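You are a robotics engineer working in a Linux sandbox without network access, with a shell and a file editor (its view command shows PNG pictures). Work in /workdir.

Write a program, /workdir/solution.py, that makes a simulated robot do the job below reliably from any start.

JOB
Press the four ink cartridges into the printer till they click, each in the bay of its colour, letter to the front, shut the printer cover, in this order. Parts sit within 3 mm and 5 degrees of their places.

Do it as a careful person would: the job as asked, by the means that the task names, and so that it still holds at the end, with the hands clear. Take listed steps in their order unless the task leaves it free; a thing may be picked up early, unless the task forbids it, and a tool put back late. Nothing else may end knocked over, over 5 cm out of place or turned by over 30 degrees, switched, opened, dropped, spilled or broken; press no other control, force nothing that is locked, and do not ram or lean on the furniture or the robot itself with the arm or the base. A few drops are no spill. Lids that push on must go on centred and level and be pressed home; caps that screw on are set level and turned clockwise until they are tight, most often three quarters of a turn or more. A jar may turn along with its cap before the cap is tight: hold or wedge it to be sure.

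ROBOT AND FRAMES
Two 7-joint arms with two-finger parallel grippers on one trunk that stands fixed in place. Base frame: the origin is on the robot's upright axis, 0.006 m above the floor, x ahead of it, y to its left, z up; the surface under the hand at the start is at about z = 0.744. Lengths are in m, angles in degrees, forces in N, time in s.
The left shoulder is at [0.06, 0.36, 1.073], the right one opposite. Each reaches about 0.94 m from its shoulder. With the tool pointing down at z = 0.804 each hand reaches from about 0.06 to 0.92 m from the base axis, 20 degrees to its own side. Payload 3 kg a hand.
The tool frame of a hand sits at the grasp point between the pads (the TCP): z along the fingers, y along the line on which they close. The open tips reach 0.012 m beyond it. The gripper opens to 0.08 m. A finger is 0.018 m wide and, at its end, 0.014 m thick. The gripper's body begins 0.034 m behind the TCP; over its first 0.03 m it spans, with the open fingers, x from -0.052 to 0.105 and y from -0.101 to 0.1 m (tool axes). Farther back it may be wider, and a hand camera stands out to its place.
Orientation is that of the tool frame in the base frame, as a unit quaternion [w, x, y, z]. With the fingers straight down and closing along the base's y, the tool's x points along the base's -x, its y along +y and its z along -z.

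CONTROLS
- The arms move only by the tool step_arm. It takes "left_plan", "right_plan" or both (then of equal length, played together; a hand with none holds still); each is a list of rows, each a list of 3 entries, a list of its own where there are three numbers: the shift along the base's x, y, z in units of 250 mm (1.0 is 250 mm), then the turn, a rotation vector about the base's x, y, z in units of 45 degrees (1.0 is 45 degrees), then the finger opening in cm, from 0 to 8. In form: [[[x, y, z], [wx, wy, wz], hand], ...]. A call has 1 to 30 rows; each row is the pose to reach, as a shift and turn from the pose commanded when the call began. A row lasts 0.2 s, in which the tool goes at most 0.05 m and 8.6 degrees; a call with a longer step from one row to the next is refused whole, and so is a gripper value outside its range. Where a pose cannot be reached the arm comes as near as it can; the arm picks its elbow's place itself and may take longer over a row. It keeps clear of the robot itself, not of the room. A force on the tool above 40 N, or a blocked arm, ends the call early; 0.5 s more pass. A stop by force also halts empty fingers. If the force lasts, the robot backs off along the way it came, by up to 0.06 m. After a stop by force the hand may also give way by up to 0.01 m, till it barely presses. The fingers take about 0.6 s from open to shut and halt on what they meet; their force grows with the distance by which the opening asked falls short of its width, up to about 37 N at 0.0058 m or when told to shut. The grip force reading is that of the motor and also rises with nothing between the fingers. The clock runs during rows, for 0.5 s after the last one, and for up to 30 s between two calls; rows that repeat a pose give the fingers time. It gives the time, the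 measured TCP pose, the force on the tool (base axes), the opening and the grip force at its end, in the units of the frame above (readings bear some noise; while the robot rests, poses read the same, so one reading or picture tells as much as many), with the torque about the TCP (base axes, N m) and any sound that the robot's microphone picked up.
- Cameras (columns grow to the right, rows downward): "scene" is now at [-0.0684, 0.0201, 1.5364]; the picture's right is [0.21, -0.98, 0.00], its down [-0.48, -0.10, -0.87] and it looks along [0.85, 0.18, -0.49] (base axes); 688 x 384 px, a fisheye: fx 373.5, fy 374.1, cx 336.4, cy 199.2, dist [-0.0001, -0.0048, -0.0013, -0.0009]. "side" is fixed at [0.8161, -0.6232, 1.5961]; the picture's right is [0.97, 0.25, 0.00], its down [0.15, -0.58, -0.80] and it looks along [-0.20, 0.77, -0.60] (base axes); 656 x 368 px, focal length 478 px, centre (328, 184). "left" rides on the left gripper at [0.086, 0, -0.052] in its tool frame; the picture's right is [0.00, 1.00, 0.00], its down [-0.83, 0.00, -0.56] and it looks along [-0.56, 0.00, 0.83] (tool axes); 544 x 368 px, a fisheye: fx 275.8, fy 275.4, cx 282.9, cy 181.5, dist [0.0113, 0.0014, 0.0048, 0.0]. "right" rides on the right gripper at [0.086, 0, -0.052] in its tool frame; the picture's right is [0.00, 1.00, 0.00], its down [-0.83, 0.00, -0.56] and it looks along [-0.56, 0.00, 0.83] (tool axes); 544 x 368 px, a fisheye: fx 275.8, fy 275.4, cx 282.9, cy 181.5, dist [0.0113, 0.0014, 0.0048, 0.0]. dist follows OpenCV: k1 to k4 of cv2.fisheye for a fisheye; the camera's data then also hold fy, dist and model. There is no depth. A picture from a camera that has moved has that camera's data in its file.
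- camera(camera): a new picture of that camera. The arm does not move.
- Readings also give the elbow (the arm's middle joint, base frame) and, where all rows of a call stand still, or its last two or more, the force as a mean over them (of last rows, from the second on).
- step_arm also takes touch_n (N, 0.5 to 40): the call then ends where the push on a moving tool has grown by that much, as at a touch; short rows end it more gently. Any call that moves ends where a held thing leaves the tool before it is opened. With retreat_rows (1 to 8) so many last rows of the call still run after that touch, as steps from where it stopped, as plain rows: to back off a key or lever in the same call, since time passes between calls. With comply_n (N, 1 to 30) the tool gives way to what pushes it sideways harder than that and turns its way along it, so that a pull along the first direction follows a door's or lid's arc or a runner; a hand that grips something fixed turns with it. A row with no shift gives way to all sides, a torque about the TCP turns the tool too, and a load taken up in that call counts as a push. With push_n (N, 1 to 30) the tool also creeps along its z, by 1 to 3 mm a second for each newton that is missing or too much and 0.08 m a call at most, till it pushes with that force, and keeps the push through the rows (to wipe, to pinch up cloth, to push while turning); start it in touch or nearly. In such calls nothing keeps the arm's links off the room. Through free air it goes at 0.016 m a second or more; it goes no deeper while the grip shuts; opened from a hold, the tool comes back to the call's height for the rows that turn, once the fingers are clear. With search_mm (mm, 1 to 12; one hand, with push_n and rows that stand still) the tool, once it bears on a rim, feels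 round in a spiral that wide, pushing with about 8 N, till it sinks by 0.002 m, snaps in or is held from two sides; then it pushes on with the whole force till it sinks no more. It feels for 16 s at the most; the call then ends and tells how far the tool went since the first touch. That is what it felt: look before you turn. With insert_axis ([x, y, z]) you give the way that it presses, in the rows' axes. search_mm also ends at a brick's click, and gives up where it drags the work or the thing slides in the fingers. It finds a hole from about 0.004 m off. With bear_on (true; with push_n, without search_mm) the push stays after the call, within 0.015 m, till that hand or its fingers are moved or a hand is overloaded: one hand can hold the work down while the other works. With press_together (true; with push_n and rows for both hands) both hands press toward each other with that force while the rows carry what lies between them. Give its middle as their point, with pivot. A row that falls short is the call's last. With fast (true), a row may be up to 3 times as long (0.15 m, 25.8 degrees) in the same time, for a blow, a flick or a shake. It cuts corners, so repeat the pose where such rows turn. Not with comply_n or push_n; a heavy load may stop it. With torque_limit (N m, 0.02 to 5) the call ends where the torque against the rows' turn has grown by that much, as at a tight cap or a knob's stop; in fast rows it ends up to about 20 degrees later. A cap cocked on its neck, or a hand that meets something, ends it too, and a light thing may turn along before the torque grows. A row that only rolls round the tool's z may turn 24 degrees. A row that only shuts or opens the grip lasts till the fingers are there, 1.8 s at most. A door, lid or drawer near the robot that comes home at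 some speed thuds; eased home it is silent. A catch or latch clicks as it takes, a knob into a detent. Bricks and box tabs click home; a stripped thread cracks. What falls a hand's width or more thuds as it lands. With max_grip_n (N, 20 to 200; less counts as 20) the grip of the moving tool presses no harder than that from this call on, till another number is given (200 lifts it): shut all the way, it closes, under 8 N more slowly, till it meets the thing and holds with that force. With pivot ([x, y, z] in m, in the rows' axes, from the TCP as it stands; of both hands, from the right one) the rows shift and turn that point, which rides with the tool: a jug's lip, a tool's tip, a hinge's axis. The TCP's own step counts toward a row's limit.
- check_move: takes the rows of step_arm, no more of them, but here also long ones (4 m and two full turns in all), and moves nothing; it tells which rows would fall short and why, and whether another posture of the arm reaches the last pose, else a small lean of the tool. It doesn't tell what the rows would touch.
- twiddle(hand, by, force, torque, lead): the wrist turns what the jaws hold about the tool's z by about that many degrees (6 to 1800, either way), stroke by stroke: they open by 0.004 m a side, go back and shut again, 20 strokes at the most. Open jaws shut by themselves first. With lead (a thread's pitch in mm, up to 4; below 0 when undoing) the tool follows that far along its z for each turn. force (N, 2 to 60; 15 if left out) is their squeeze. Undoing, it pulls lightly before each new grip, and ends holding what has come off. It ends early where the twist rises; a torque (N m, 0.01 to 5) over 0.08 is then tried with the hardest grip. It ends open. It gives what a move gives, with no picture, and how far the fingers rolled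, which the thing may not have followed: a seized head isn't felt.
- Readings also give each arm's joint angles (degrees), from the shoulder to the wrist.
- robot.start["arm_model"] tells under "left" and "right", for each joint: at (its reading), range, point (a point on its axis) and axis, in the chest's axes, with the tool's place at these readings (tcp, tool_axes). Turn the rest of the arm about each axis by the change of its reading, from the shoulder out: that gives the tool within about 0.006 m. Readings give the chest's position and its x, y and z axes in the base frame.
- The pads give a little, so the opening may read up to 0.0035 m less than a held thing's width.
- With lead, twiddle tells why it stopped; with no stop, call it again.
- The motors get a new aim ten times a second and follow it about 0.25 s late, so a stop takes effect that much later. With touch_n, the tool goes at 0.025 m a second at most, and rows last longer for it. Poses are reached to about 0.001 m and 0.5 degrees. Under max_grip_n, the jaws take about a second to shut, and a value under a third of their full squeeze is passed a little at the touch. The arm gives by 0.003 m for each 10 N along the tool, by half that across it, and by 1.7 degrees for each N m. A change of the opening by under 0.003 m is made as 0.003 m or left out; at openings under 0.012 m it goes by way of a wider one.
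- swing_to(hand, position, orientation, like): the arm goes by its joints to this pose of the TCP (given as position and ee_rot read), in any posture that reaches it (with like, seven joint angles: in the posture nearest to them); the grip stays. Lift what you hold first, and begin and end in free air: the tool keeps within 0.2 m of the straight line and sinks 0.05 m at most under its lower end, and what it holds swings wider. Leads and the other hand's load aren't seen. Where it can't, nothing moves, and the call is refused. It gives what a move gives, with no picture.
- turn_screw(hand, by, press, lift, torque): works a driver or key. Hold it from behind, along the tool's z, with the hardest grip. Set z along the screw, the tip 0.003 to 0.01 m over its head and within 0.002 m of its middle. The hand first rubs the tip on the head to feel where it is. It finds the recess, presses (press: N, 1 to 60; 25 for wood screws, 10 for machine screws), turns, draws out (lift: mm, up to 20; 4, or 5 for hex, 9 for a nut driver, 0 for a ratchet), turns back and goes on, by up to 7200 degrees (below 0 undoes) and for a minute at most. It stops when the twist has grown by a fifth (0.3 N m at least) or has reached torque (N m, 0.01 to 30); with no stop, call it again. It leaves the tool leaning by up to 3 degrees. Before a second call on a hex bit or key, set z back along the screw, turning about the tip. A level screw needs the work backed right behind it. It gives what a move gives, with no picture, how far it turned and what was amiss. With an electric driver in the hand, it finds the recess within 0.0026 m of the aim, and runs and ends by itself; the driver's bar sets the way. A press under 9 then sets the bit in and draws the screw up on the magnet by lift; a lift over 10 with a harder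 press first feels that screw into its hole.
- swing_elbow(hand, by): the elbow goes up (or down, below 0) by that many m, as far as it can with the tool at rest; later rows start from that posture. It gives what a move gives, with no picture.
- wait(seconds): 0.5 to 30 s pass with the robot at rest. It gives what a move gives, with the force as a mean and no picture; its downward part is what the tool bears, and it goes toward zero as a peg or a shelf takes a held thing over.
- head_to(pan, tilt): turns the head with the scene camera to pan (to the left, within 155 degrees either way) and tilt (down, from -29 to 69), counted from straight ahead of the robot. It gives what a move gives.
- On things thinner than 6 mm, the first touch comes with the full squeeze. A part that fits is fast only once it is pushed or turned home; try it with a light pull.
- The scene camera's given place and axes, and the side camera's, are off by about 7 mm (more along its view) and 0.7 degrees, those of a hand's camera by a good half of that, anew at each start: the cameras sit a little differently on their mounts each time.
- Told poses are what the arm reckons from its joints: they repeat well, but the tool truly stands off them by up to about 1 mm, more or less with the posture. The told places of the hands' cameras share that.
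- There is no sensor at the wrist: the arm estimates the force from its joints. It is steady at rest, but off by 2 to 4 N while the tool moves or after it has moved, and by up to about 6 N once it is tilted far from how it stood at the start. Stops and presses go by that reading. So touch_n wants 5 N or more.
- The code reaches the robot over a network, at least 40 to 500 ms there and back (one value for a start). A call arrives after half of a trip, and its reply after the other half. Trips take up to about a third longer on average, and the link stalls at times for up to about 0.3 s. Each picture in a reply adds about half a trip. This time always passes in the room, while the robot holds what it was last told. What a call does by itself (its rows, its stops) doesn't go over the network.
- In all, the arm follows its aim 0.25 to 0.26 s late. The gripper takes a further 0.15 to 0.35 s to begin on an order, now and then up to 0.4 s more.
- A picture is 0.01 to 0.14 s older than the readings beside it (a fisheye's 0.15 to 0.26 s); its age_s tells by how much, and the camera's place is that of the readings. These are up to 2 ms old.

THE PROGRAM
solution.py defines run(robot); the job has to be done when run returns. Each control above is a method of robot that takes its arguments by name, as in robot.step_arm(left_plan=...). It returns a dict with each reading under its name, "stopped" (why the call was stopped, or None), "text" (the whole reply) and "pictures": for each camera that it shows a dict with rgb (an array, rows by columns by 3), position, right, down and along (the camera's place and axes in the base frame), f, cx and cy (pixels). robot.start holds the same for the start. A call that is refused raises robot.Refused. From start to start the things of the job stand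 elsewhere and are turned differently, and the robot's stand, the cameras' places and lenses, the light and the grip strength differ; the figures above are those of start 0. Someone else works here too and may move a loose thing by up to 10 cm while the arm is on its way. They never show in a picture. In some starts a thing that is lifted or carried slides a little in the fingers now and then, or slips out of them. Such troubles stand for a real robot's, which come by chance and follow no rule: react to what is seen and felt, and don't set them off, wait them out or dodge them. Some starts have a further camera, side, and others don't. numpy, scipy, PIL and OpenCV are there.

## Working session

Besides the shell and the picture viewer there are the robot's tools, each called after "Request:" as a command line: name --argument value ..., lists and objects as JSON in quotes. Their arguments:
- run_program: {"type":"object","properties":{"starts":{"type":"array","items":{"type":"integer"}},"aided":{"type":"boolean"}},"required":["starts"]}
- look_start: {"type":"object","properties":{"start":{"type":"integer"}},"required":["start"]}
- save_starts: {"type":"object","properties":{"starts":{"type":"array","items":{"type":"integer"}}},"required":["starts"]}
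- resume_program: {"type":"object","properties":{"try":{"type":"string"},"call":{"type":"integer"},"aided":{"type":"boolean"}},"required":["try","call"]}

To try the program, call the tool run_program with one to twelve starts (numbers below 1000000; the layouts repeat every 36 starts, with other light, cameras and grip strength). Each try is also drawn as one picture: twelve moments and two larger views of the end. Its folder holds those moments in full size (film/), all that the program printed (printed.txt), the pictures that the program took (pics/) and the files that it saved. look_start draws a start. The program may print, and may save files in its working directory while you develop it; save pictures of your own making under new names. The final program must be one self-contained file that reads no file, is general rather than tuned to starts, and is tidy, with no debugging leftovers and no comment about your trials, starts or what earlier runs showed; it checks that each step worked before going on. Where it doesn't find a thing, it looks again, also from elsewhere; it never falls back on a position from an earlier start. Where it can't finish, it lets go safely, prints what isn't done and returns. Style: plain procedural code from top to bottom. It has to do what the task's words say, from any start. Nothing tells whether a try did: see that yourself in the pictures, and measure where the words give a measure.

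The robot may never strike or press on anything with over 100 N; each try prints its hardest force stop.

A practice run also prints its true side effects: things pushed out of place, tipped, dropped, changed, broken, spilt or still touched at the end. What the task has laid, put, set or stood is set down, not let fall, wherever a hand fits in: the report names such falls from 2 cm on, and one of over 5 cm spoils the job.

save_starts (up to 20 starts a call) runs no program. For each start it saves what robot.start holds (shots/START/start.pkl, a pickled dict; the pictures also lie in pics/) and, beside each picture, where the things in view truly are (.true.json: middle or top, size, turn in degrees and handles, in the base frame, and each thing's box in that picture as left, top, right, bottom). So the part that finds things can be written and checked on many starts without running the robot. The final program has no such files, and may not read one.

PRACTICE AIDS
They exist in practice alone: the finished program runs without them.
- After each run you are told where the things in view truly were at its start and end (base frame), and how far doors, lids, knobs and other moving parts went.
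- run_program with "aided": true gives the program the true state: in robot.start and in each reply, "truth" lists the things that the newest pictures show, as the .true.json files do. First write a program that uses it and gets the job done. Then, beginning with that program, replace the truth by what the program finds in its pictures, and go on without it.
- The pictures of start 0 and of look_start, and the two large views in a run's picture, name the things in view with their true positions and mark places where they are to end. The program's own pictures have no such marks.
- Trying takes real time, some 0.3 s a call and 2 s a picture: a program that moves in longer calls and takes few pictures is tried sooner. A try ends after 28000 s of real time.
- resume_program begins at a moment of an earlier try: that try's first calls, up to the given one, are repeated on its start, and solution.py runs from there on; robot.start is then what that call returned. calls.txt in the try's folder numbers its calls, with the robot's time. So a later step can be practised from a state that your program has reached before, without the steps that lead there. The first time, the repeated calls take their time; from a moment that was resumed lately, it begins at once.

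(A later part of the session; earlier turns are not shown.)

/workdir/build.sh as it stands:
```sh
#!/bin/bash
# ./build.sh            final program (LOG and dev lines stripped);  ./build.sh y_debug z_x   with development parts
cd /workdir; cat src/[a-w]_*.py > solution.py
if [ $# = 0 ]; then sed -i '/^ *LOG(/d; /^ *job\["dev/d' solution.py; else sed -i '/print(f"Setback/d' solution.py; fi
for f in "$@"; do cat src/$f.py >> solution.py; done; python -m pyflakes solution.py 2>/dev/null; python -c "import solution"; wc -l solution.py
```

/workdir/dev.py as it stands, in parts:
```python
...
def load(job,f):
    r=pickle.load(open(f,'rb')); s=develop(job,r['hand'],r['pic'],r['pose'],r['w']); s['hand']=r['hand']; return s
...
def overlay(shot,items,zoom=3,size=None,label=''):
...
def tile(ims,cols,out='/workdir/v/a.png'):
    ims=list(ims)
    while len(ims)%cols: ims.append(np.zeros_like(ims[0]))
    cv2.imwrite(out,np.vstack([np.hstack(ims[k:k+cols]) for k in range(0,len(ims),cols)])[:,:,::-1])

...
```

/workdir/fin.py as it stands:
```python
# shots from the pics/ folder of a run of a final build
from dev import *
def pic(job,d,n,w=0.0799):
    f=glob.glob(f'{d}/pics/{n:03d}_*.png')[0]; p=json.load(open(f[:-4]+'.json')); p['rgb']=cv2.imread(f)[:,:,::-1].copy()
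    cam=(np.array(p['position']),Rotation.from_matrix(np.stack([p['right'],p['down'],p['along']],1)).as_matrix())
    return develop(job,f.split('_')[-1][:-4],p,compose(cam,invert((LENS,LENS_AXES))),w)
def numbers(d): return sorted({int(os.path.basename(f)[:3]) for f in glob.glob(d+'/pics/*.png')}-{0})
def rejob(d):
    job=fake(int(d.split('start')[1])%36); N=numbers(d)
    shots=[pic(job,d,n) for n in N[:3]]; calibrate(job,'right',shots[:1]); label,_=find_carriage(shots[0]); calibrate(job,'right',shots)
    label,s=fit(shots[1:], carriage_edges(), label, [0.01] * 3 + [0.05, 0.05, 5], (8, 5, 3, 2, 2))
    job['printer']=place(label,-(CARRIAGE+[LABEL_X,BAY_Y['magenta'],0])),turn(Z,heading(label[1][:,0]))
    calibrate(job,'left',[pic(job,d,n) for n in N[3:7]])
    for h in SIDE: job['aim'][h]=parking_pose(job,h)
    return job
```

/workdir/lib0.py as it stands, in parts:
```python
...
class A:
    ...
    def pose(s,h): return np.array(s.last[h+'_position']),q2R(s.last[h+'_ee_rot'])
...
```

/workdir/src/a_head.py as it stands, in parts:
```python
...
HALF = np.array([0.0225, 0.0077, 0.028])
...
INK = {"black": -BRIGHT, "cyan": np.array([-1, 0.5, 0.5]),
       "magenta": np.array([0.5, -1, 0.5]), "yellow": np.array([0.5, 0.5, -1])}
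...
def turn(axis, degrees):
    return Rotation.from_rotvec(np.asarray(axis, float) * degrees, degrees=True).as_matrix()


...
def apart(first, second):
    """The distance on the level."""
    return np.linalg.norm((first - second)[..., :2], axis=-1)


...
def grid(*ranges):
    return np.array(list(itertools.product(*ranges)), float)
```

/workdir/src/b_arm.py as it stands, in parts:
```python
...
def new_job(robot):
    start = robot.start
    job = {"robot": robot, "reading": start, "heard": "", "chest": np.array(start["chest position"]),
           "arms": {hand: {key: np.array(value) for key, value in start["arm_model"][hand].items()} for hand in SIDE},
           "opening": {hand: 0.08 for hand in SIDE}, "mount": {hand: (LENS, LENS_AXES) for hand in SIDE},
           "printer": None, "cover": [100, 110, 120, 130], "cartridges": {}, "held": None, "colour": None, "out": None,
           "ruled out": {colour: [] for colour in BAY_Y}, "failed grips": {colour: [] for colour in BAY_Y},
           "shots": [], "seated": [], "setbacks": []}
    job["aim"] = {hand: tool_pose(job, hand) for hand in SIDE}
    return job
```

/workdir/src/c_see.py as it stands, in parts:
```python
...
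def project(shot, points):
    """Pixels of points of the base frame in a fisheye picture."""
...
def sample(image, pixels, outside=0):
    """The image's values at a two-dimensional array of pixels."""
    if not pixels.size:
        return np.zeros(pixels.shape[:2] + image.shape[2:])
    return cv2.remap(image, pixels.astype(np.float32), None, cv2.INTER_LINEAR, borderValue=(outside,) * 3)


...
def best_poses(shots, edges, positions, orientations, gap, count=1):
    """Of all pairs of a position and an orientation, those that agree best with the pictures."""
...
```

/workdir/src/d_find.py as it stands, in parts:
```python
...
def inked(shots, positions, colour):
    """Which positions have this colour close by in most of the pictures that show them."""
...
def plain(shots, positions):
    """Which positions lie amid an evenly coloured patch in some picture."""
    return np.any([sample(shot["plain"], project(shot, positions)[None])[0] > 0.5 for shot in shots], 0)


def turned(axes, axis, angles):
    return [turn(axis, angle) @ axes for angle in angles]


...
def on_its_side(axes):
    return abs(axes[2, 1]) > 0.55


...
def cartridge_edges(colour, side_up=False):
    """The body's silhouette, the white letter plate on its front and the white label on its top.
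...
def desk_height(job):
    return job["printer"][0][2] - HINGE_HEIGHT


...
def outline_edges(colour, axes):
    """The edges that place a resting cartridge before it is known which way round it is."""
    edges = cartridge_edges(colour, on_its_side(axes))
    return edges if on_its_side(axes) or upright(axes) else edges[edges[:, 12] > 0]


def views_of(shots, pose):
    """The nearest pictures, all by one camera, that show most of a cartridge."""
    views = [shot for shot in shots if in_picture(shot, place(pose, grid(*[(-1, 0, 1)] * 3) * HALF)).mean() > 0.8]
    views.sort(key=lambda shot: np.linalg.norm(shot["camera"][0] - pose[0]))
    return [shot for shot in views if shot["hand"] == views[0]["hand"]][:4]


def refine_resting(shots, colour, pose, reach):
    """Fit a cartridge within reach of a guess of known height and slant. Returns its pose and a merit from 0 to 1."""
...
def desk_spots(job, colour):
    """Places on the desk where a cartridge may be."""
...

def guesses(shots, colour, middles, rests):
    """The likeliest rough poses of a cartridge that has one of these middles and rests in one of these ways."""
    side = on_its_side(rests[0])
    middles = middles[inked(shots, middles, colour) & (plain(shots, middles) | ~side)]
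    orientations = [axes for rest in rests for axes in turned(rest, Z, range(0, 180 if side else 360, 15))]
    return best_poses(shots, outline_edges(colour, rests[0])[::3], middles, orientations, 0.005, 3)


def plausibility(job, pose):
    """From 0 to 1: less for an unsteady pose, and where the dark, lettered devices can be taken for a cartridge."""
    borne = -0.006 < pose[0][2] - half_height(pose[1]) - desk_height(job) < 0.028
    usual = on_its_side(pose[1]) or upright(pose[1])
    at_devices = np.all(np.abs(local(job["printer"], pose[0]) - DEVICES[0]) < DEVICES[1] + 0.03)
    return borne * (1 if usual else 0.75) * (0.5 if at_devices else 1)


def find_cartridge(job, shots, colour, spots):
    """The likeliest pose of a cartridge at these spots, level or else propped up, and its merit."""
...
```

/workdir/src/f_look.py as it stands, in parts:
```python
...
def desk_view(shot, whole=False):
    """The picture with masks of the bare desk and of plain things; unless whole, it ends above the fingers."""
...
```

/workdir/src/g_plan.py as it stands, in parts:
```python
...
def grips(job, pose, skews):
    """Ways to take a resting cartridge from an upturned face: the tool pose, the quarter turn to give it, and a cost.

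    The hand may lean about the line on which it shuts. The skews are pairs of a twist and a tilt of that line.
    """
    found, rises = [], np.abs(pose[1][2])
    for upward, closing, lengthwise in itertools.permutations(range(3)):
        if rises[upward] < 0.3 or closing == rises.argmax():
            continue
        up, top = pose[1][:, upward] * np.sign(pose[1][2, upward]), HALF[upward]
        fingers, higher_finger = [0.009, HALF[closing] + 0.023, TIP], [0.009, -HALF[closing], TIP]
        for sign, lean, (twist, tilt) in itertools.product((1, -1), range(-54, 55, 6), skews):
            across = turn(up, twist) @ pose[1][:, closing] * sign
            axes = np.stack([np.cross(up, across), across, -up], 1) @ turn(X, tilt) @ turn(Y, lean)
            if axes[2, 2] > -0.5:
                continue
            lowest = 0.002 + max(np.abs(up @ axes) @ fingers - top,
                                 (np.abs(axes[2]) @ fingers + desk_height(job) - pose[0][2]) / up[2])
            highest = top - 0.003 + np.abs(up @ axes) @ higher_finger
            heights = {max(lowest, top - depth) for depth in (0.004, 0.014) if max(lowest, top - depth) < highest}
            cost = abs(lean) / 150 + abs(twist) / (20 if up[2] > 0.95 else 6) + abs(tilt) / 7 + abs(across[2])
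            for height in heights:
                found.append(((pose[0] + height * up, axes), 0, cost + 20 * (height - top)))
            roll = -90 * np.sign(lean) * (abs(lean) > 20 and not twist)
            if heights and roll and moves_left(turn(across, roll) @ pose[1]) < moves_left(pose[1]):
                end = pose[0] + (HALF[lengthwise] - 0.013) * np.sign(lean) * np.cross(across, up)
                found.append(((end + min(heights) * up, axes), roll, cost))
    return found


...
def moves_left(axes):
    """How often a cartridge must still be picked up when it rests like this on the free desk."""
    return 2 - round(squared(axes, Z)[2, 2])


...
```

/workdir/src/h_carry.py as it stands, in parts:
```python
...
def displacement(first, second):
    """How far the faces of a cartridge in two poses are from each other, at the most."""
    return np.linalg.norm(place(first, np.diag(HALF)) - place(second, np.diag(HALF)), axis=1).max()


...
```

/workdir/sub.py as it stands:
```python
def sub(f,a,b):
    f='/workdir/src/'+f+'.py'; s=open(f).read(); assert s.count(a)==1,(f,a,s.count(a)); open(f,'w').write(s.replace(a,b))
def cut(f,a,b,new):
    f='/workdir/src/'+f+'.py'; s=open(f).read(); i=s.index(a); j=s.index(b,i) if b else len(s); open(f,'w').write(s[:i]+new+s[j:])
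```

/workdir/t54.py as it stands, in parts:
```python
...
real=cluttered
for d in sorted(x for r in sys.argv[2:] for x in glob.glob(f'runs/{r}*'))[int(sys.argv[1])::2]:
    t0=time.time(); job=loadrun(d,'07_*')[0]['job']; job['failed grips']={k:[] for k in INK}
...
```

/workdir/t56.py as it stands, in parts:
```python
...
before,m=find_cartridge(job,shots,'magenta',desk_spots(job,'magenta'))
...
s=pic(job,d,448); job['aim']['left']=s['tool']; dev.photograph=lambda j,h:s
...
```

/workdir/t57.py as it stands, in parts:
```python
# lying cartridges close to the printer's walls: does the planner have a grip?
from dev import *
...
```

```bash
cd /workdir && python - <<'E'
from sub import *
sub('g_plan','''            roll = -90 * np.sign(lean) * (abs(lean) > 20 and not twist)
            if heights and roll and moves_left(turn(across, roll) @ pose[1]) < moves_left(pose[1]):
                end = pose[0] + (HALF[lengthwise] - 0.013) * np.sign(lean) * np.cross(across, up)
                found.append(((end + min(heights) * up, axes), roll, cost))
''','''            if heights and abs(lean) > 20 and abs(twist) < 20:
                end = pose[0] + (HALF[lengthwise] - 0.013) * np.sign(lean) * np.cross(across, up)
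                roll = -90 * np.sign(lean) * (not twist)
                roll *= moves_left(turn(across, roll) @ pose[1]) < moves_left(pose[1])
                found.append(((end + min(heights) * up, axes), roll, cost + (not roll)))
''')
sub('g_plan','''    The hand may lean about the line on which it shuts. The skews are pairs of a twist and a tilt of that line.
''','''    The hand may lean about the line on which it shuts, and then take the cartridge by the nearer end too.
    The skews are pairs of a twist and a tilt of that line.
''')
E
export OMP_NUM_THREADS=1 OPENBLAS_NUM_THREADS=1; python t56.py | head -14; (python t57.py 1 50 v > v/o1.txt &  python t57.py 2 50 v > v/o2.txt; wait); grep -h 'NONE\|{' v/o1.txt v/o2.txt; grep -h 'roll 0' v/o1.txt v/o2.txt | grep -v 'off 0'
cat > t58.py <<'E'
# evenness of verified lying cartridges in their survey pictures, old and new measure
from dev import *
def old(b): return cv2.morphologyEx(cv2.blur(b,(3,3)),cv2.MORPH_GRADIENT,np.ones((15,15)))/(0.04+0.12*b)
def new(b,k): return cv2.dilate(cv2.morphologyEx(cv2.blur(b,(3,3)),cv2.MORPH_GRADIENT,np.ones((k,k))),np.ones((16-k,16-k)))/(0.04+0.12*b)
EP=[]; rows=[]; cnt=[]
for d in sorted(x for r in ('018','019','021','023','024','026','027') for x in glob.glob(f'runs/{r}*')):
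    fs=sorted(glob.glob(d+'/*.pkl'),key=lambda f:int(os.path.basename(f).split('_')[0])); k=0
    while k<len(fs):
        if 'survey' not in fs[k]: k+=1; continue
        j=k
        while j<len(fs) and 'survey' in fs[j]: j+=1
        if j<len(fs) and j-k<=13: EP.append((fs[k:j],fs[j]))
        k=j
pickle.dump(EP,open('v/ep.pkl','wb')); print(len(EP))
for fs,nxt in EP:
    job=pickle.load(open(nxt,'rb'))['job']; shots=[desk_view(load(job,f)) for f in fs]
    M=[[m(s['rgb'].mean(2)) for s in shots] for m in (old,lambda b:new(b,7),lambda b:new(b,5),lambda b:new(b,3))]
    val=lambda P:[np.nanmin([sample(im,project(s,P)[None],99)[0] for im,s in zip(m,shots)],0) for m in M]
    for c,p in job['cartridges'].items():
        if on_its_side(p[1]): rows.append([list(INK).index(c)]+[v.min() for v in val(p[0]+grid((-.0025,.0025),(-.0025,.0025),[0]))])
    j2=dict(job,cartridges={}); j2['ruled out']={c:[] for c in INK}; S=desk_spots(j2,'black')+HALF[1]*Z; S=S[inked(shots,S,'black')]
    if 'black' in job['cartridges']: S=S[apart(S,job['cartridges']['black'][0])>0.04]
    cnt.append([[(v<t).sum() for t in (0.4,0.5,0.6,0.7,0.8,1.0,1.5)] for v in val(S)])
rows=np.array(rows)
for k,c in enumerate(INK): print(c,(rows[:,0]==k).sum()); print(np.percentile(rows[rows[:,0]==k,1:],[50,90,100],axis=0))
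print(np.mean(cnt,0))
E
python t58.py
```

```text
off 0.059170397548246746
[-189.83  -34.63 -131.25] [[ 0.95  0.    0.3 ]
 [ 0.3   0.   -0.95]
 [-0.    1.    0.  ]]
2392 28
left [-0.85 -0.16 -0.5  -0.18  0.98 -0.    0.49  0.09 -0.87] 0 False [ 69.  55. -15.  86. -31.  30.  91.]
left [-0.87 -0.04 -0.5  -0.04  1.   -0.    0.5   0.02 -0.87] 0 True [ 70.  54. -17.  90. -30.  24.  83.]
left [-0.91 -0.04 -0.41 -0.04  1.   -0.    0.41  0.02 -0.91] 0 True [ 66.  53. -12.  88. -23.  27.  74.]
left [-0.86 -0.1  -0.5  -0.18  0.98  0.12  0.47  0.19 -0.86] 0 False [ 68.  56. -12.  81. -31.  41.  87.]
left [-0.84 -0.22 -0.5  -0.18  0.98 -0.12  0.51 -0.01 -0.86] 0 True [ 71.  53. -18.  91. -30.  20.  94.]
left [ 0.64  0.2   0.74  0.3  -0.95  0.    0.71  0.22 -0.67] 0 False [ 76.  58. -19.  83. -51.  40. -63.]
left [-0.91 -0.09 -0.4  -0.04  0.99 -0.12  0.41 -0.09 -0.91] 0 True [ 66.  52. -13.  93. -19.  17.  73.]
left [-0.86 -0.1  -0.5  -0.04  0.99 -0.12  0.5  -0.08 -0.86] 0 True [ 72.  53. -20.  94. -25.  14.  83.]
left [-0.87  0.02 -0.5  -0.04  0.99  0.12  0.5   0.13 -0.86] 0 False [ 69.  54. -14.  86. -32.  34.  81.]
{('front', 0.001): '13/13', ('front', 0.008): '10/10', ('front', 0.02): '8/8', ('left', 0.001): '5/5', ('left', 0.008): '2/2', ('left', 0.02): '12/12'}
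{('front', 0.001): '12/12', ('front', 0.008): '10/10', ('front', 0.02): '9/9', ('left', 0.001): '5/5', ('left', 0.008): '10/10', ('left', 0.02): '4/4'}
17 front 0.008 162 [ 0.59 -0.02] right off 9 lean 24 skew 0 tilt 0 roll 0 0.2
9 front 0.008 18 [ 0.58 -0.18] left off 9 lean 24 skew 0 tilt 0 roll 0 0.8
2 front 0.001 175 [ 0.6  -0.13] left off 9 lean 30 skew 0 tilt 0 roll 0 0.2
26 front 0.001 169 [ 0.55 -0.33] left off 9 lean 30 skew 0 tilt 0 roll 0 0.2
18 left 0.008 44 [0.7  0.05] right off 15 lean 48 skew 7 tilt 0 roll 0 2.4
19 front 0.008 22 [ 0.51 -0.02] left off 10 lean 48 skew 0 tilt 0 roll 0 0.2
32 front 0.001 174 [ 0.67 -0.24] left off 10 lean 30 skew 0 tilt 0 roll 0 0.2
32 front 0.02 32 [ 0.64 -0.16] left off 10 lean 42 skew 0 tilt 0 roll 0 0.2
29 front 0.02 135 [ 0.48 -0.07] left off 15 lean 42 skew 7 tilt 0 roll 0 2.6
0 front 0.008 152 [ 0.62 -0.09] right off 9 lean 48 skew 0 tilt 0 roll 0 0.2
23 front 0.001 132 [ 0.64 -0.15] left off 15 lean 48 skew 15 tilt 0 roll 0 2.3
7 front 0.001 88 [ 0.57 -0.35] left off 15 lean 48 skew 0 tilt 0 roll 0 0.3
30 front 0.001 131 [ 0.6  -0.12] left off 15 lean 48 skew 15 tilt 0 roll 0 2.4
5 front 0.001 73 [ 0.57 -0.42] right off 15 lean 24 skew 0 tilt 0 roll 0 0.2
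27 left 0.02 150 [ 0.72 -0.01] left off 15 lean 24 skew 0 tilt 0 roll 0 0.2
20 front 0.001 176 [ 0.52 -0.29] left off 9 lean 30 skew 0 tilt 0 roll 0 0.2
5 front 0.02 145 [ 0.53 -0.27] left off 9 lean 30 skew 0 tilt 0 roll 0 0.2
28 left 0.001 84 [ 0.69 -0.07] left off 10 lean 30 skew 0 tilt 0 roll 0 0.2
6 left 0.001 83 [0.65 0.04] left off 9 lean 30 skew 0 tilt 0 roll 0 0.2
24 front 0.001 111 [ 0.56 -0.01] left off 15 lean 30 skew 0 tilt 0 roll 0 0.2
34 left 0.001 176 [ 0.69 -0.06] left off 15 lean 24 skew 0 tilt 0 roll 0 0.2
30 front 0.001 107 [ 0.59 -0.21] left off 15 lean 24 skew 0 tilt 0 roll 0 0.2
31 front 0.001 99 [ 0.57 -0.26] left off 15 lean 24 skew 0 tilt 0 roll 0 0.2
23 front 0.02 54 [ 0.62 -0.2 ] right off 15 lean 36 skew 0 tilt 0 roll 0 0.2
24 front 0.001 8 [ 0.59 -0.26] left off 10 lean 30 skew 0 tilt 0 roll 0 0.2
28 left 0.008 96 [ 0.67 -0.06] left off 10 lean 24 skew 0 tilt 0 roll 0 0.2
14 front 0.008 62 [ 0.58 -0.05] right off 15 lean 48 skew 0 tilt 0 roll 0 0.2
5 left 0.001 7 [ 0.58 -0.16] left off 15 lean 24 skew 0 tilt 0 roll 0 0.2
29 front 0.008 162 [ 0.5  -0.09] right off 9 lean 24 skew 0 tilt 0 roll 0 0.2
27 front 0.001 42 [ 0.6  -0.09] left off 15 lean 30 skew 15 tilt 0 roll 0 2.5
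19 left 0.008 107 [0.65 0.08] left off 10 lean 24 skew 0 tilt 0 roll 0 0.6
3 front 0.001 107 [ 0.59 -0.09] left off 15 lean 24 skew 0 tilt 0 roll 0 0.2
0 front 0.02 40 [0.6  0.01] right off 15 lean 24 skew 0 tilt 0 roll 0 0.2
12 front 0.008 115 [ 0.52 -0.22] left off 15 lean 30 skew 0 tilt 0 roll 0 0.2
31 left 0.001 76 [ 0.68 -0.09] left off 9 lean 48 skew 0 tilt 0 roll 0 0.3
15 front 0.001 41 [ 0.53 -0.1 ] left off 10 lean 54 skew 17 tilt 7 roll 0 2.4
28 front 0.008 171 [ 0.6  -0.12] left off 9 lean 24 skew 0 tilt 0 roll 0 0.2
20 front 0.008 69 [ 0.52 -0.24] left off 15 lean 24 skew 0 tilt 0 roll 0 0.2
18 front 0.001 1 [ 0.63 -0.13] left off 10 lean 30 skew 0 tilt 0 roll 0 0.2
18 front 0.02 42 [ 0.58 -0.06] right off 15 lean 24 skew 0 tilt 0 roll 0 0.2
13 left 0.02 31 [0.76 0.02] left off 15 lean 24 skew 0 tilt 0 roll 0 0.2
183
black 42
[[0.3  0.28 0.25 0.2 ]
 [0.45 0.44 0.39 0.29]
 [0.8  0.52 0.46 0.36]]
cyan 20
[[0.18 0.17 0.16 0.13]
 [0.38 0.3  0.24 0.17]
 [0.5  0.32 0.27 0.23]]
magenta 26
[[0.3  0.25 0.2  0.17]
 [0.44 0.38 0.35 0.27]
 [1.45 1.03 0.81 0.51]]
yellow 37
[[0.14 0.13 0.12 0.1 ]
 [0.32 0.27 0.24 0.18]
 [0.43 0.39 0.34 0.3 ]]
[[  5.28   6.6    8.63  12.62  20.42  38.74 104.62]
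 [  8.1   17.84  30.86  44.85  61.31 103.9  239.34]
 [ 17.74  34.21  54.61  82.56 114.54 183.06 313.46]
 [ 66.34 123.34 173.19 211.14 243.95 318.56 544.58]]Exception ignored on flushing sys.stdout:
BrokenPipeError: [Errno 32] Broken pipe
```

```bash
cd /workdir; grep -n "nearer end" src/g_plan.py; cat > t59.py <<'E'
from dev import *
import dev
EP=pickle.load(open('v/ep.pkl','rb')); real=plain; T=[0,0]; n=0
for fs,nxt in EP[int(sys.argv[1])::2]:
    after=pickle.load(open(nxt,'rb'))['job']
    if not any(on_its_side(p[1]) for p in after['cartridges'].values()): continue
    shots=[desk_view(load(after,f)) for f in fs]
    for c,ref in after['cartridges'].items():
        if c!='black' and not on_its_side(ref[1]): continue
        order=list(reversed(INK)); job=dict(after,cartridges={k:v for k,v in after['cartridges'].items() if order.index(k)<order.index(c)})
        for sh in [shots[:4]]+([shots] if len(shots)>4 else []):
            out=[]
            for k,f in enumerate((real,lambda s,p:np.ones(len(p),bool))):
                dev.plain=f; t=time.time(); p,m=find_cartridge(job,sh,c,desk_spots(job,c)); T[k]+=time.time()-t
                out.append((round(float(m),2),-1 if p is None else round(1000*displacement(p,ref))))
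            n+=1
            if max(o[0] for o in out)>0.34 and (abs(out[0][0]-out[1][0])>0.08 or abs(out[0][1]-out[1][1])>5): print(fs[0][5:-11],c,len(sh),'lying' if on_its_side(ref[1]) else 'up',out,flush=True)
            if out[0][0]>0.5: break
print('cases',n,'time',T)
E
export OMP_NUM_THREADS=1 OPENBLAS_NUM_THREADS=1; (timeout 560 python t59.py 0 > v/o1.txt 2>&1 &  timeout 560 python t59.py 1 > v/o2.txt 2>&1; wait); cat v/o1.txt v/o2.txt
```

```text
23:    The hand may lean about the line on which it shuts, and then take the cartridge by the nearer end too.
019_start173/42 black 4 lying [(0.86, 0), (0.55, 43)]
021_start193/12 black 4 lying [(0.74, 0), (0.72, 53)]
021_start193/38 black 4 lying [(0.87, 0), (0.76, 0)]
023_start207/40 cyan 4 lying [(0.93, 0), (0.93, 45)]
```

```bash
cd /workdir && python - <<'E'
from sub import *
cut('d_find','def guesses(','def plausibility','''def guesses(shots, colour, middles, rests):
    """The likeliest rough poses of a cartridge that has one of these middles and rests in one of these ways.

    An upturned wide face looks plain. In case a shadow falls across it, a level one is sought elsewhere too.
    """
    side, edges = on_its_side(rests[0]), outline_edges(colour, rests[0])[::3]
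    orientations = [axes for rest in rests for axes in turned(rest, Z, range(0, 180 if side else 360, 15))]
    middles = middles[inked(shots, middles, colour)]
    likely = plain(shots, middles) | ~side
    groups = [likely, ~likely] if len(rests) == 1 else [likely]
    return [pose for group in groups for pose in best_poses(shots, edges, middles[group], orientations, 0.005, 3)]


''')
E
export OMP_NUM_THREADS=1 OPENBLAS_NUM_THREADS=1
cat > t59.py <<'E'
# current finder against what the runs found (and then picked up)
from dev import *
EP=pickle.load(open('v/ep.pkl','rb')); n=0; t0=time.time()
for e,(fs,nxt) in enumerate(EP[int(sys.argv[1])::2]):
    after=pickle.load(open(nxt,'rb'))['job']
    if not any(on_its_side(p[1]) for p in after['cartridges'].values()) and e%4: continue
    shots=[desk_view(load(after,f)) for f in fs]
    for c,ref in after['cartridges'].items():
        if c!='black' and not on_its_side(ref[1]) and e%4: continue
        order=list(reversed(INK)); job=dict(after,cartridges={k:v for k,v in after['cartridges'].items() if order.index(k)<order.index(c)})
        for sh in [shots[:4]]+([shots] if len(shots)>4 else []):
            p,m=find_cartridge(job,sh,c,desk_spots(job,c))
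            if m>0.5: break
        n+=1
        if p is None or displacement(p,ref)>0.004: print(fs[0][5:-11],c,len(sh),'lying' if on_its_side(ref[1]) else 'up',round(m,2),p and (round(1000*displacement(p,ref)),round(1000*np.linalg.norm(p[0]-ref[0]))),flush=True)
print('cases',n,'time',time.time()-t0)
E
python t55.py | grep -v '^  '; (python t59.py 0 > v/o1.txt 2>&1 &  python t59.py 1 > v/o2.txt 2>&1; wait); cat v/o1.txt v/o2.txt
```

```text
[ 0.69 -0.23  0.9 ] -7.137265327494212
[-0.19 -0.03 -0.13]
359 4 0.7 (array([1.99, 3.63, 0.19]), array([ 0.,  1., -0.])) inked [ True] plain [False]
359 13 0.79 (array([-0.65, -0.4 ,  0.2 ]), array([ 0.,  1., -0.])) inked [ True] plain [False]
403 4 0.72 (array([2.22, 3.87, 0.2 ]), array([ 0.,  1., -0.])) inked [ True] plain [False]
403 13 0.78 (array([-0.71, -0.2 ,  0.22]), array([ 0.,  1., -0.])) inked [ True] plain [False]
452 4 0.75 (array([2.15, 3.65, 0.2 ]), array([ 0.,  1., -0.])) inked [ True] plain [False]
452 13 0.8 (array([-0.8 , -0.48,  0.2 ]), array([ 0.,  1., -0.])) inked [ True] plain [False]
501 4 0.74 (array([2.2 , 3.39, 0.19]), array([ 0.,  1., -0.])) inked [ True] plain [False]
501 13 0.79 (array([-1.03, -0.52,  0.21]), array([ 0.,  1., -0.])) inked [ True] plain [False]
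552 4 0.74 (array([2.48, 3.18, 0.2 ]), array([ 0.,  1., -0.])) inked [ True] plain [False]
552 13 0.79 (array([-0.66, -0.52,  0.2 ]), array([ 0.,  1., -0.])) inked [ True] plain [False]
448 0.79 [ 0.21 -1.07  0.24] 1.0 0.0371484988313506
496 0.59 [-1.19  0.3   0.29] 1.0 0.09751655368767358
547 0.65 [-1.64  0.14  0.3 ] 1.0 0.09254054846381018
Still running in the background as job /tmp/bash_jobs.1000/7d72677daf55 (pid 11374).
```

```bash
cd /workdir && cat v/o1.txt v/o2.txt; sed -n '300,315p' runs/029_start621472/calls.txt; sed -i 's/job\["seated"\] = .*/job["seated"] = ["black", "cyan", "yellow"]/' src/z_resume.py; ./build.sh y_debug z_resume
```

```text
023_start215/13 yellow 4 lying 0.84 (56, 0)
026_start3614/35 yellow 4 lying 0.88 (45, 0)
026_start3622/20 magenta 13 up 0.38 (43, 3)
027_start7218/28 cyan 4 lying 0.79 (6, 6)
027_start7218/60 cyan 4 lying 0.81 (5, 5)
cases 119 time 626.5919589996338
023_start207/40 cyan 4 lying 0.93 (45, 0)
027_start7218/46 cyan 4 lying 0.86 (5, 5)
027_start7218/74 cyan 4 lying 0.79 (5, 5)
cases 103 time 597.6624028682709
300 754.2 s camera
301 756.7 s step_arm
302 758.5 s step_arm
303 760.4 s step_arm
304 761.6 s step_arm
305 765.3 s step_arm
306 766.8 s step_arm
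307 768.3 s step_arm
308 770.3 s step_arm
309 774.8 s step_arm
310 777.0 s swing_to
311 778.8 s wait
312 782.7 s step_arm
313 784.4 s wait
314 785.0 s camera
315 787.9 s step_arm
1413 solution.py
```

Request:
resume_program --try "029_start621472" --call 311

```text
start 621472: the program ran to its end; ended at 1137 s after 167 calls; force stops 1, the hardest at 40 N; side effects: none; picture: runs/030_start621472/film.png
truly, at the start (base frame, m): ink cartridge middle [0.666, 0.109, 0.79], turned 85.0 degrees; ink cartridge middle [0.659, 0.037, 0.79], turned 85.0 degrees; ink cartridge middle [0.665, 0.073, 0.79], turned -95.0 degrees; ink cartridge middle [0.672, 0.144, 0.79], turned -95.0 degrees; printer cover middle [0.724, -0.235, 0.968], turned to 114.0 degrees (shut 0.0, open 125.0)
truly, at the end (base frame, m): ink cartridge middle [0.622, -0.234, 0.857], turned -97.0 degrees; ink cartridge middle [0.618, -0.26, 0.857], turned -97.0 degrees; ink cartridge middle [0.615, -0.286, 0.857], turned -97.0 degrees; ink cartridge middle [0.612, -0.312, 0.857], turned -97.0 degrees; printer cover middle [0.617, -0.222, 0.894], turned to -0.0 degrees (shut 0.0, open 125.0); inkjet printer middle [0.664, -0.227, 0.825], turned -97.0 degrees; yellow plug middle [0.571, 0.321, 0.763], turned 173.0 degrees; blue plug middle [0.645, 0.296, 0.763], turned 173.0 degrees
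truly, parts that move: printer cover turns from 0 (shut) to 125 (open) degrees: 114 at the start, -0 to 114.7 on the way, -0 at the end; end desk cable flap turns from 0 (shut) to 95 (open) degrees: 8.7 at the start, 8.7 to 8.7 on the way, 8.7 at the end
Done.
```

```bash
cd /workdir && cat > t60.py <<'E'
from dev import *
EP=pickle.load(open('v/ep.pkl','rb')); ims=[]
for key,c in (('023_start215/13','yellow'),('026_start3614/35','yellow'),('026_start3622/20','magenta'),('027_start7218/28','cyan'),('027_start7218/46','cyan'),('023_start207/40','cyan')):
    fs,nxt=[e for e in EP if key+'_' in e[0][0]][0]; after=pickle.load(open(nxt,'rb'))['job']; ref=after['cartridges'][c]
    shots=[desk_view(load(after,f)) for f in fs]; order=list(reversed(INK)); job=dict(after,cartridges={k:v for k,v in after['cartridges'].items() if order.index(k)<order.index(c)})
    p,m=find_cartridge(job,shots,c,desk_spots(job,c)); r,mr=refine_resting(shots,c,ref,0.002)
    print(key,round(m,2),round(mr,2),1000*(p[0]-ref[0]),1000*(ref[0][2]-desk_height(job)),ref[1][2],p[1][2],len(views_of(shots,p)),len(views_of(shots,ref)))
    ims+=[overlay(views_of(shots,q)[0],[(q,cartridge_edges(c,on_its_side(q[1])))],4,(300,280),l+key[4:]) for q,l in ((ref,'old '),(p,'new '))]
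tile(ims,4)
E
python t60.py
```

```text
023_start215/13 0.84 0.79 [ 0.1  -0.22  0.01] 7.7158351067077025 [-0.  1. -0.] [ 0.  1. -0.] 2 2
026_start3614/35 0.88 0.86 [0.16 0.05 0.02] 7.6817309931030975 [0. 1. 0.] [-0. -1.  0.] 2 2
026_start3622/20 0.38 0.42 [ 1.64 -0.84 -2.53] 42.180835943987475 [0.3  0.21 0.93] [-0.92 -0.23  0.31] 4 4
027_start7218/28 0.77 0.8 [0. 0. 0.] 7.795713061996001 [ 0.  1. -0.] [ 0.  1. -0.] 2 2
027_start7218/46 0.81 0.8 [0. 0. 0.] 7.784672090294653 [ 0.  1. -0.] [ 0.  1. -0.] 2 2
023_start207/40 0.93 0.92 [0.06 0.13 0.01] 7.7090300028022085 [0. 1. 0.] [-0. -1.  0.] 1 1
```

View /workdir/v/a.png

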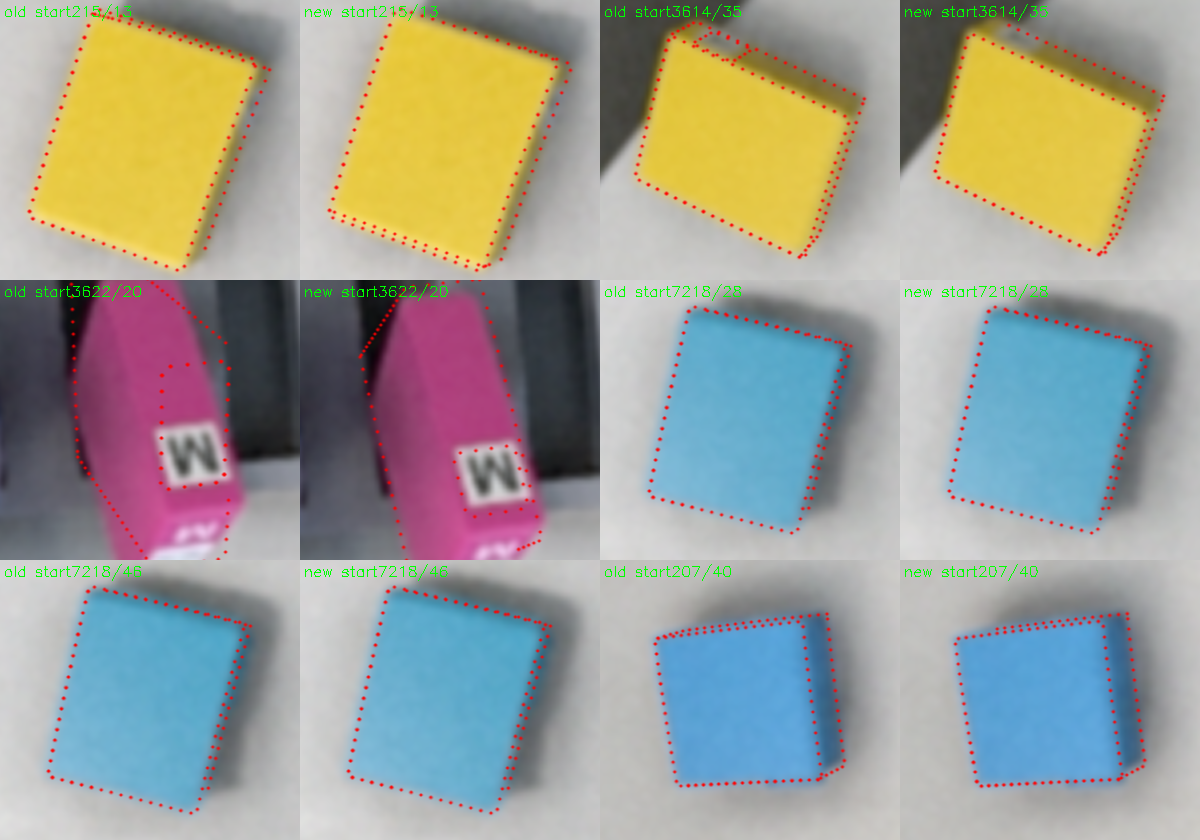

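```bash
cd /workdir; cut -c1-170 runs/030_start621472/log.txt | head -70
```

```text
807 #4 TROUBLE the printer's carriage was not found
836 #9 TROUBLE the printer's carriage was not found
865 #14 TROUBLE the printer's carriage was not found
925 #24 found magenta ([-188, -31, -131], [0.0, 1.0, -0.0], 0.73)
925 #24 grip magenta left 0 False [-188.3  -30.6 -131.3] up [ 0.  1. -0.] closing [ 0.3 -0.  -1. ] tool up [-0.5  0.  -0.9]
936 #25 hover magenta [-2.6 -2.7  0. ] [ 0.  -0.   0.8] 0.56
944 #25 shut -0.0 0.0562 40.7 [-0.7, -1.1, 0.9]
951 #25   ! stopped in row 22 (left hand): the held thing left the tool; the commanded pose is now the measured one None
951 #25   POSTURE left [-42.  59.  65. 133. -46.  34. -67.]
953 #25 TROUBLE the magenta cartridge slipped out of the fingers
962 #25   TEXT left hand out of reach, approached as far as the arm can: row 1
962 #25 ELBOW [-14.  27.  36. 101. -16.  69.  10.] [-0.3 -0.5  0.3]
969 #26   TEXT left hand out of reach, approached as far as the arm can: row 1
969 #26 ELBOW [28. 32.  6. 86. -3. 73.  2.] [-0.1 -0.5 -0.1]
981 #29 found magenta ([-275, 226, -131], [0.0, 1.0, -0.0], 0.84)
981 #29 grip magenta right -90 False [-274.7  226.2 -131.3] up [ 0.  1. -0.] closing [ 1. -0.  0.] tool up [ 0.7  0.  -0.7]
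996 #29   TEXT right hand out of reach, approached as far as the arm can: row 1
996 #29 ELBOW [ 52.  32.   8. 115. -56.  66. -34.] [-0.3  0.2 -0.4]
998 #30 hover magenta [-0.2 -0.6  0. ] [ 0.   0.  -0.3] 0.74
1008 #30 shut 0.5 0.0455 39.7 [1.0, -0.9, -1.5]
1023 #30   TEXT right hand out of reach, approached as far as the arm can: row 1
1023 #30 ELBOW [  31.   32.   16.  115.  -25.   76. -189.] [-0.1  0.2  0.4]
1025 #31 held magenta [ 0.6  0.  -0.1] [-0.2 -0.1  0. ] 0.65
1028 #31 set 0.002 1.2 [-0.1, -0.8, 3.5]
1032 #31 grip magenta right 0 True [-300.  120. -111.] up [ 0. -0.  1.] closing [-0.  1. -0.] tool up [-0. -0. -1.]
1046 #32 hover magenta [-0.7 -1.3  0. ] [ 0.   0.  -0.2] 0.89
1056 #32 shut -0.6 0.0151 39.6 [0.6, -0.7, 0.9]
1064 #33 held magenta [ 0.6 -0.2 -0.1] [ 0.5 -0.  -0.2] 0.88
1064 #33 off bay -50.1 1.0 0.4
1071 #34 held magenta [ 0.7 -0.1 -0.2] [ 0.1  0.6 -0.1] 0.79
1071 #34 off bay -4.5 1.3 1.1
1077 #35 held magenta [ 0.3 -0.  -0.3] [ 0.  -0.2  0. ] 0.79
1077 #35 off bay 7.4 0.8 0.2
1090 #35 press  2.3 [-3.5, 0.0, 14.1]
1091 #35   ! None snap
1091 #35 press snap -0.4 [-5.0, -0.8, 16.8]
1097 #36 cover 115.0 136 182
1118 #36 pulled 0  [1.2, -1.1, 0.4]
1126 #36 press  2.0 [-4.4, -2.6, 13.6]
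1128 #36   ! stopped in row 2 (right hand): the force on the tool passed its limit at 40 N (the readings are from after the stop); the commanded pose is now the measured 
1130 #36 press click 0.3 [0.5, 0.4, 0.5]
```

```bash
cd /workdir && ./build.sh && grep -n 'LOG\|"dev' solution.py; awk 'length>120' solution.py | wc -l; diff solution.py keep/final_029.py; md5sum solution.py; cp solution.py keep/final_031.py; cp -r src keep/src_031; python -c "
import random; r=random.SystemRandom(); L=[r.randrange(100000,1000000) for _ in range(36)]
for k in (0,12,24): print(L[k:k+12],[x%36 for x in L[k:k+12]])" | tee v/next_numbers.txt
export OMP_NUM_THREADS=1 OPENBLAS_NUM_THREADS=1; (python t54.py 0 026 027 > v/o1.txt 2>&1 &  python t54.py 1 026 027 > v/o2.txt 2>&1; wait); cat v/o1.txt v/o2.txt | wc -l; grep -c '!!\|Error' v/o1.txt v/o2.txt
```

```text
1362 solution.py
0
630,634c630,632
<     """The likeliest rough poses of a cartridge that has one of these middles and rests in one of these ways.
< 
<     An upturned wide face looks plain. In case a shadow falls across it, a level one is sought elsewhere too.
<     """
<     side, edges = on_its_side(rests[0]), outline_edges(colour, rests[0])[::3]
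---
>     """The likeliest rough poses of a cartridge that has one of these middles and rests in one of these ways."""
>     side = on_its_side(rests[0])
>     middles = middles[inked(shots, middles, colour) & (plain(shots, middles) | ~side)]
636,639c634
<     middles = middles[inked(shots, middles, colour)]
<     likely = plain(shots, middles) | ~side
<     groups = [likely, ~likely] if len(rests) == 1 else [likely]
<     return [pose for group in groups for pose in best_poses(shots, edges, middles[group], orientations, 0.005, 3)]
---
>     return best_poses(shots, outline_edges(colour, rests[0])[::3], middles, orientations, 0.005, 3)
922,923c917
<     The hand may lean about the line on which it shuts, and then take the cartridge by the nearer end too.
<     The skews are pairs of a twist and a tilt of that line.
---
>     The hand may lean about the line on which it shuts. The skews are pairs of a twist and a tilt of that line.
943c937,938
<             if heights and abs(lean) > 20 and abs(twist) < 20:
---
>             roll = -90 * np.sign(lean) * (abs(lean) > 20 and not twist)
>             if heights and roll and moves_left(turn(across, roll) @ pose[1]) < moves_left(pose[1]):
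945,947c940
<                 roll = -90 * np.sign(lean) * (not twist)
<                 roll *= moves_left(turn(across, roll) @ pose[1]) < moves_left(pose[1])
<                 found.append(((end + min(heights) * up, axes), roll, cost + (not roll)))
---
>                 found.append(((end + min(heights) * up, axes), roll, cost))
b151d1f658dbe19f36ac72deae7daf3f  solution.py
[340791, 379096, 915841, 837979, 582714, 833904, 488888, 519550, 695223, 897436, 964088, 262629] [15, 16, 1, 7, 18, 0, 8, 34, 27, 28, 8, 9]
[981246, 239961, 435374, 740976, 337301, 525849, 757491, 805263, 242454, 620162, 970621, 931085] [30, 21, 26, 24, 17, 33, 15, 15, 30, 26, 25, 17]
[227112, 804918, 764444, 713751, 725008, 216302, 196403, 288438, 441457, 168731, 953907, 733138] [24, 30, 20, 15, 4, 14, 23, 6, 25, 35, 15, 34]
24
v/o1.txt:0
v/o2.txt:0
```

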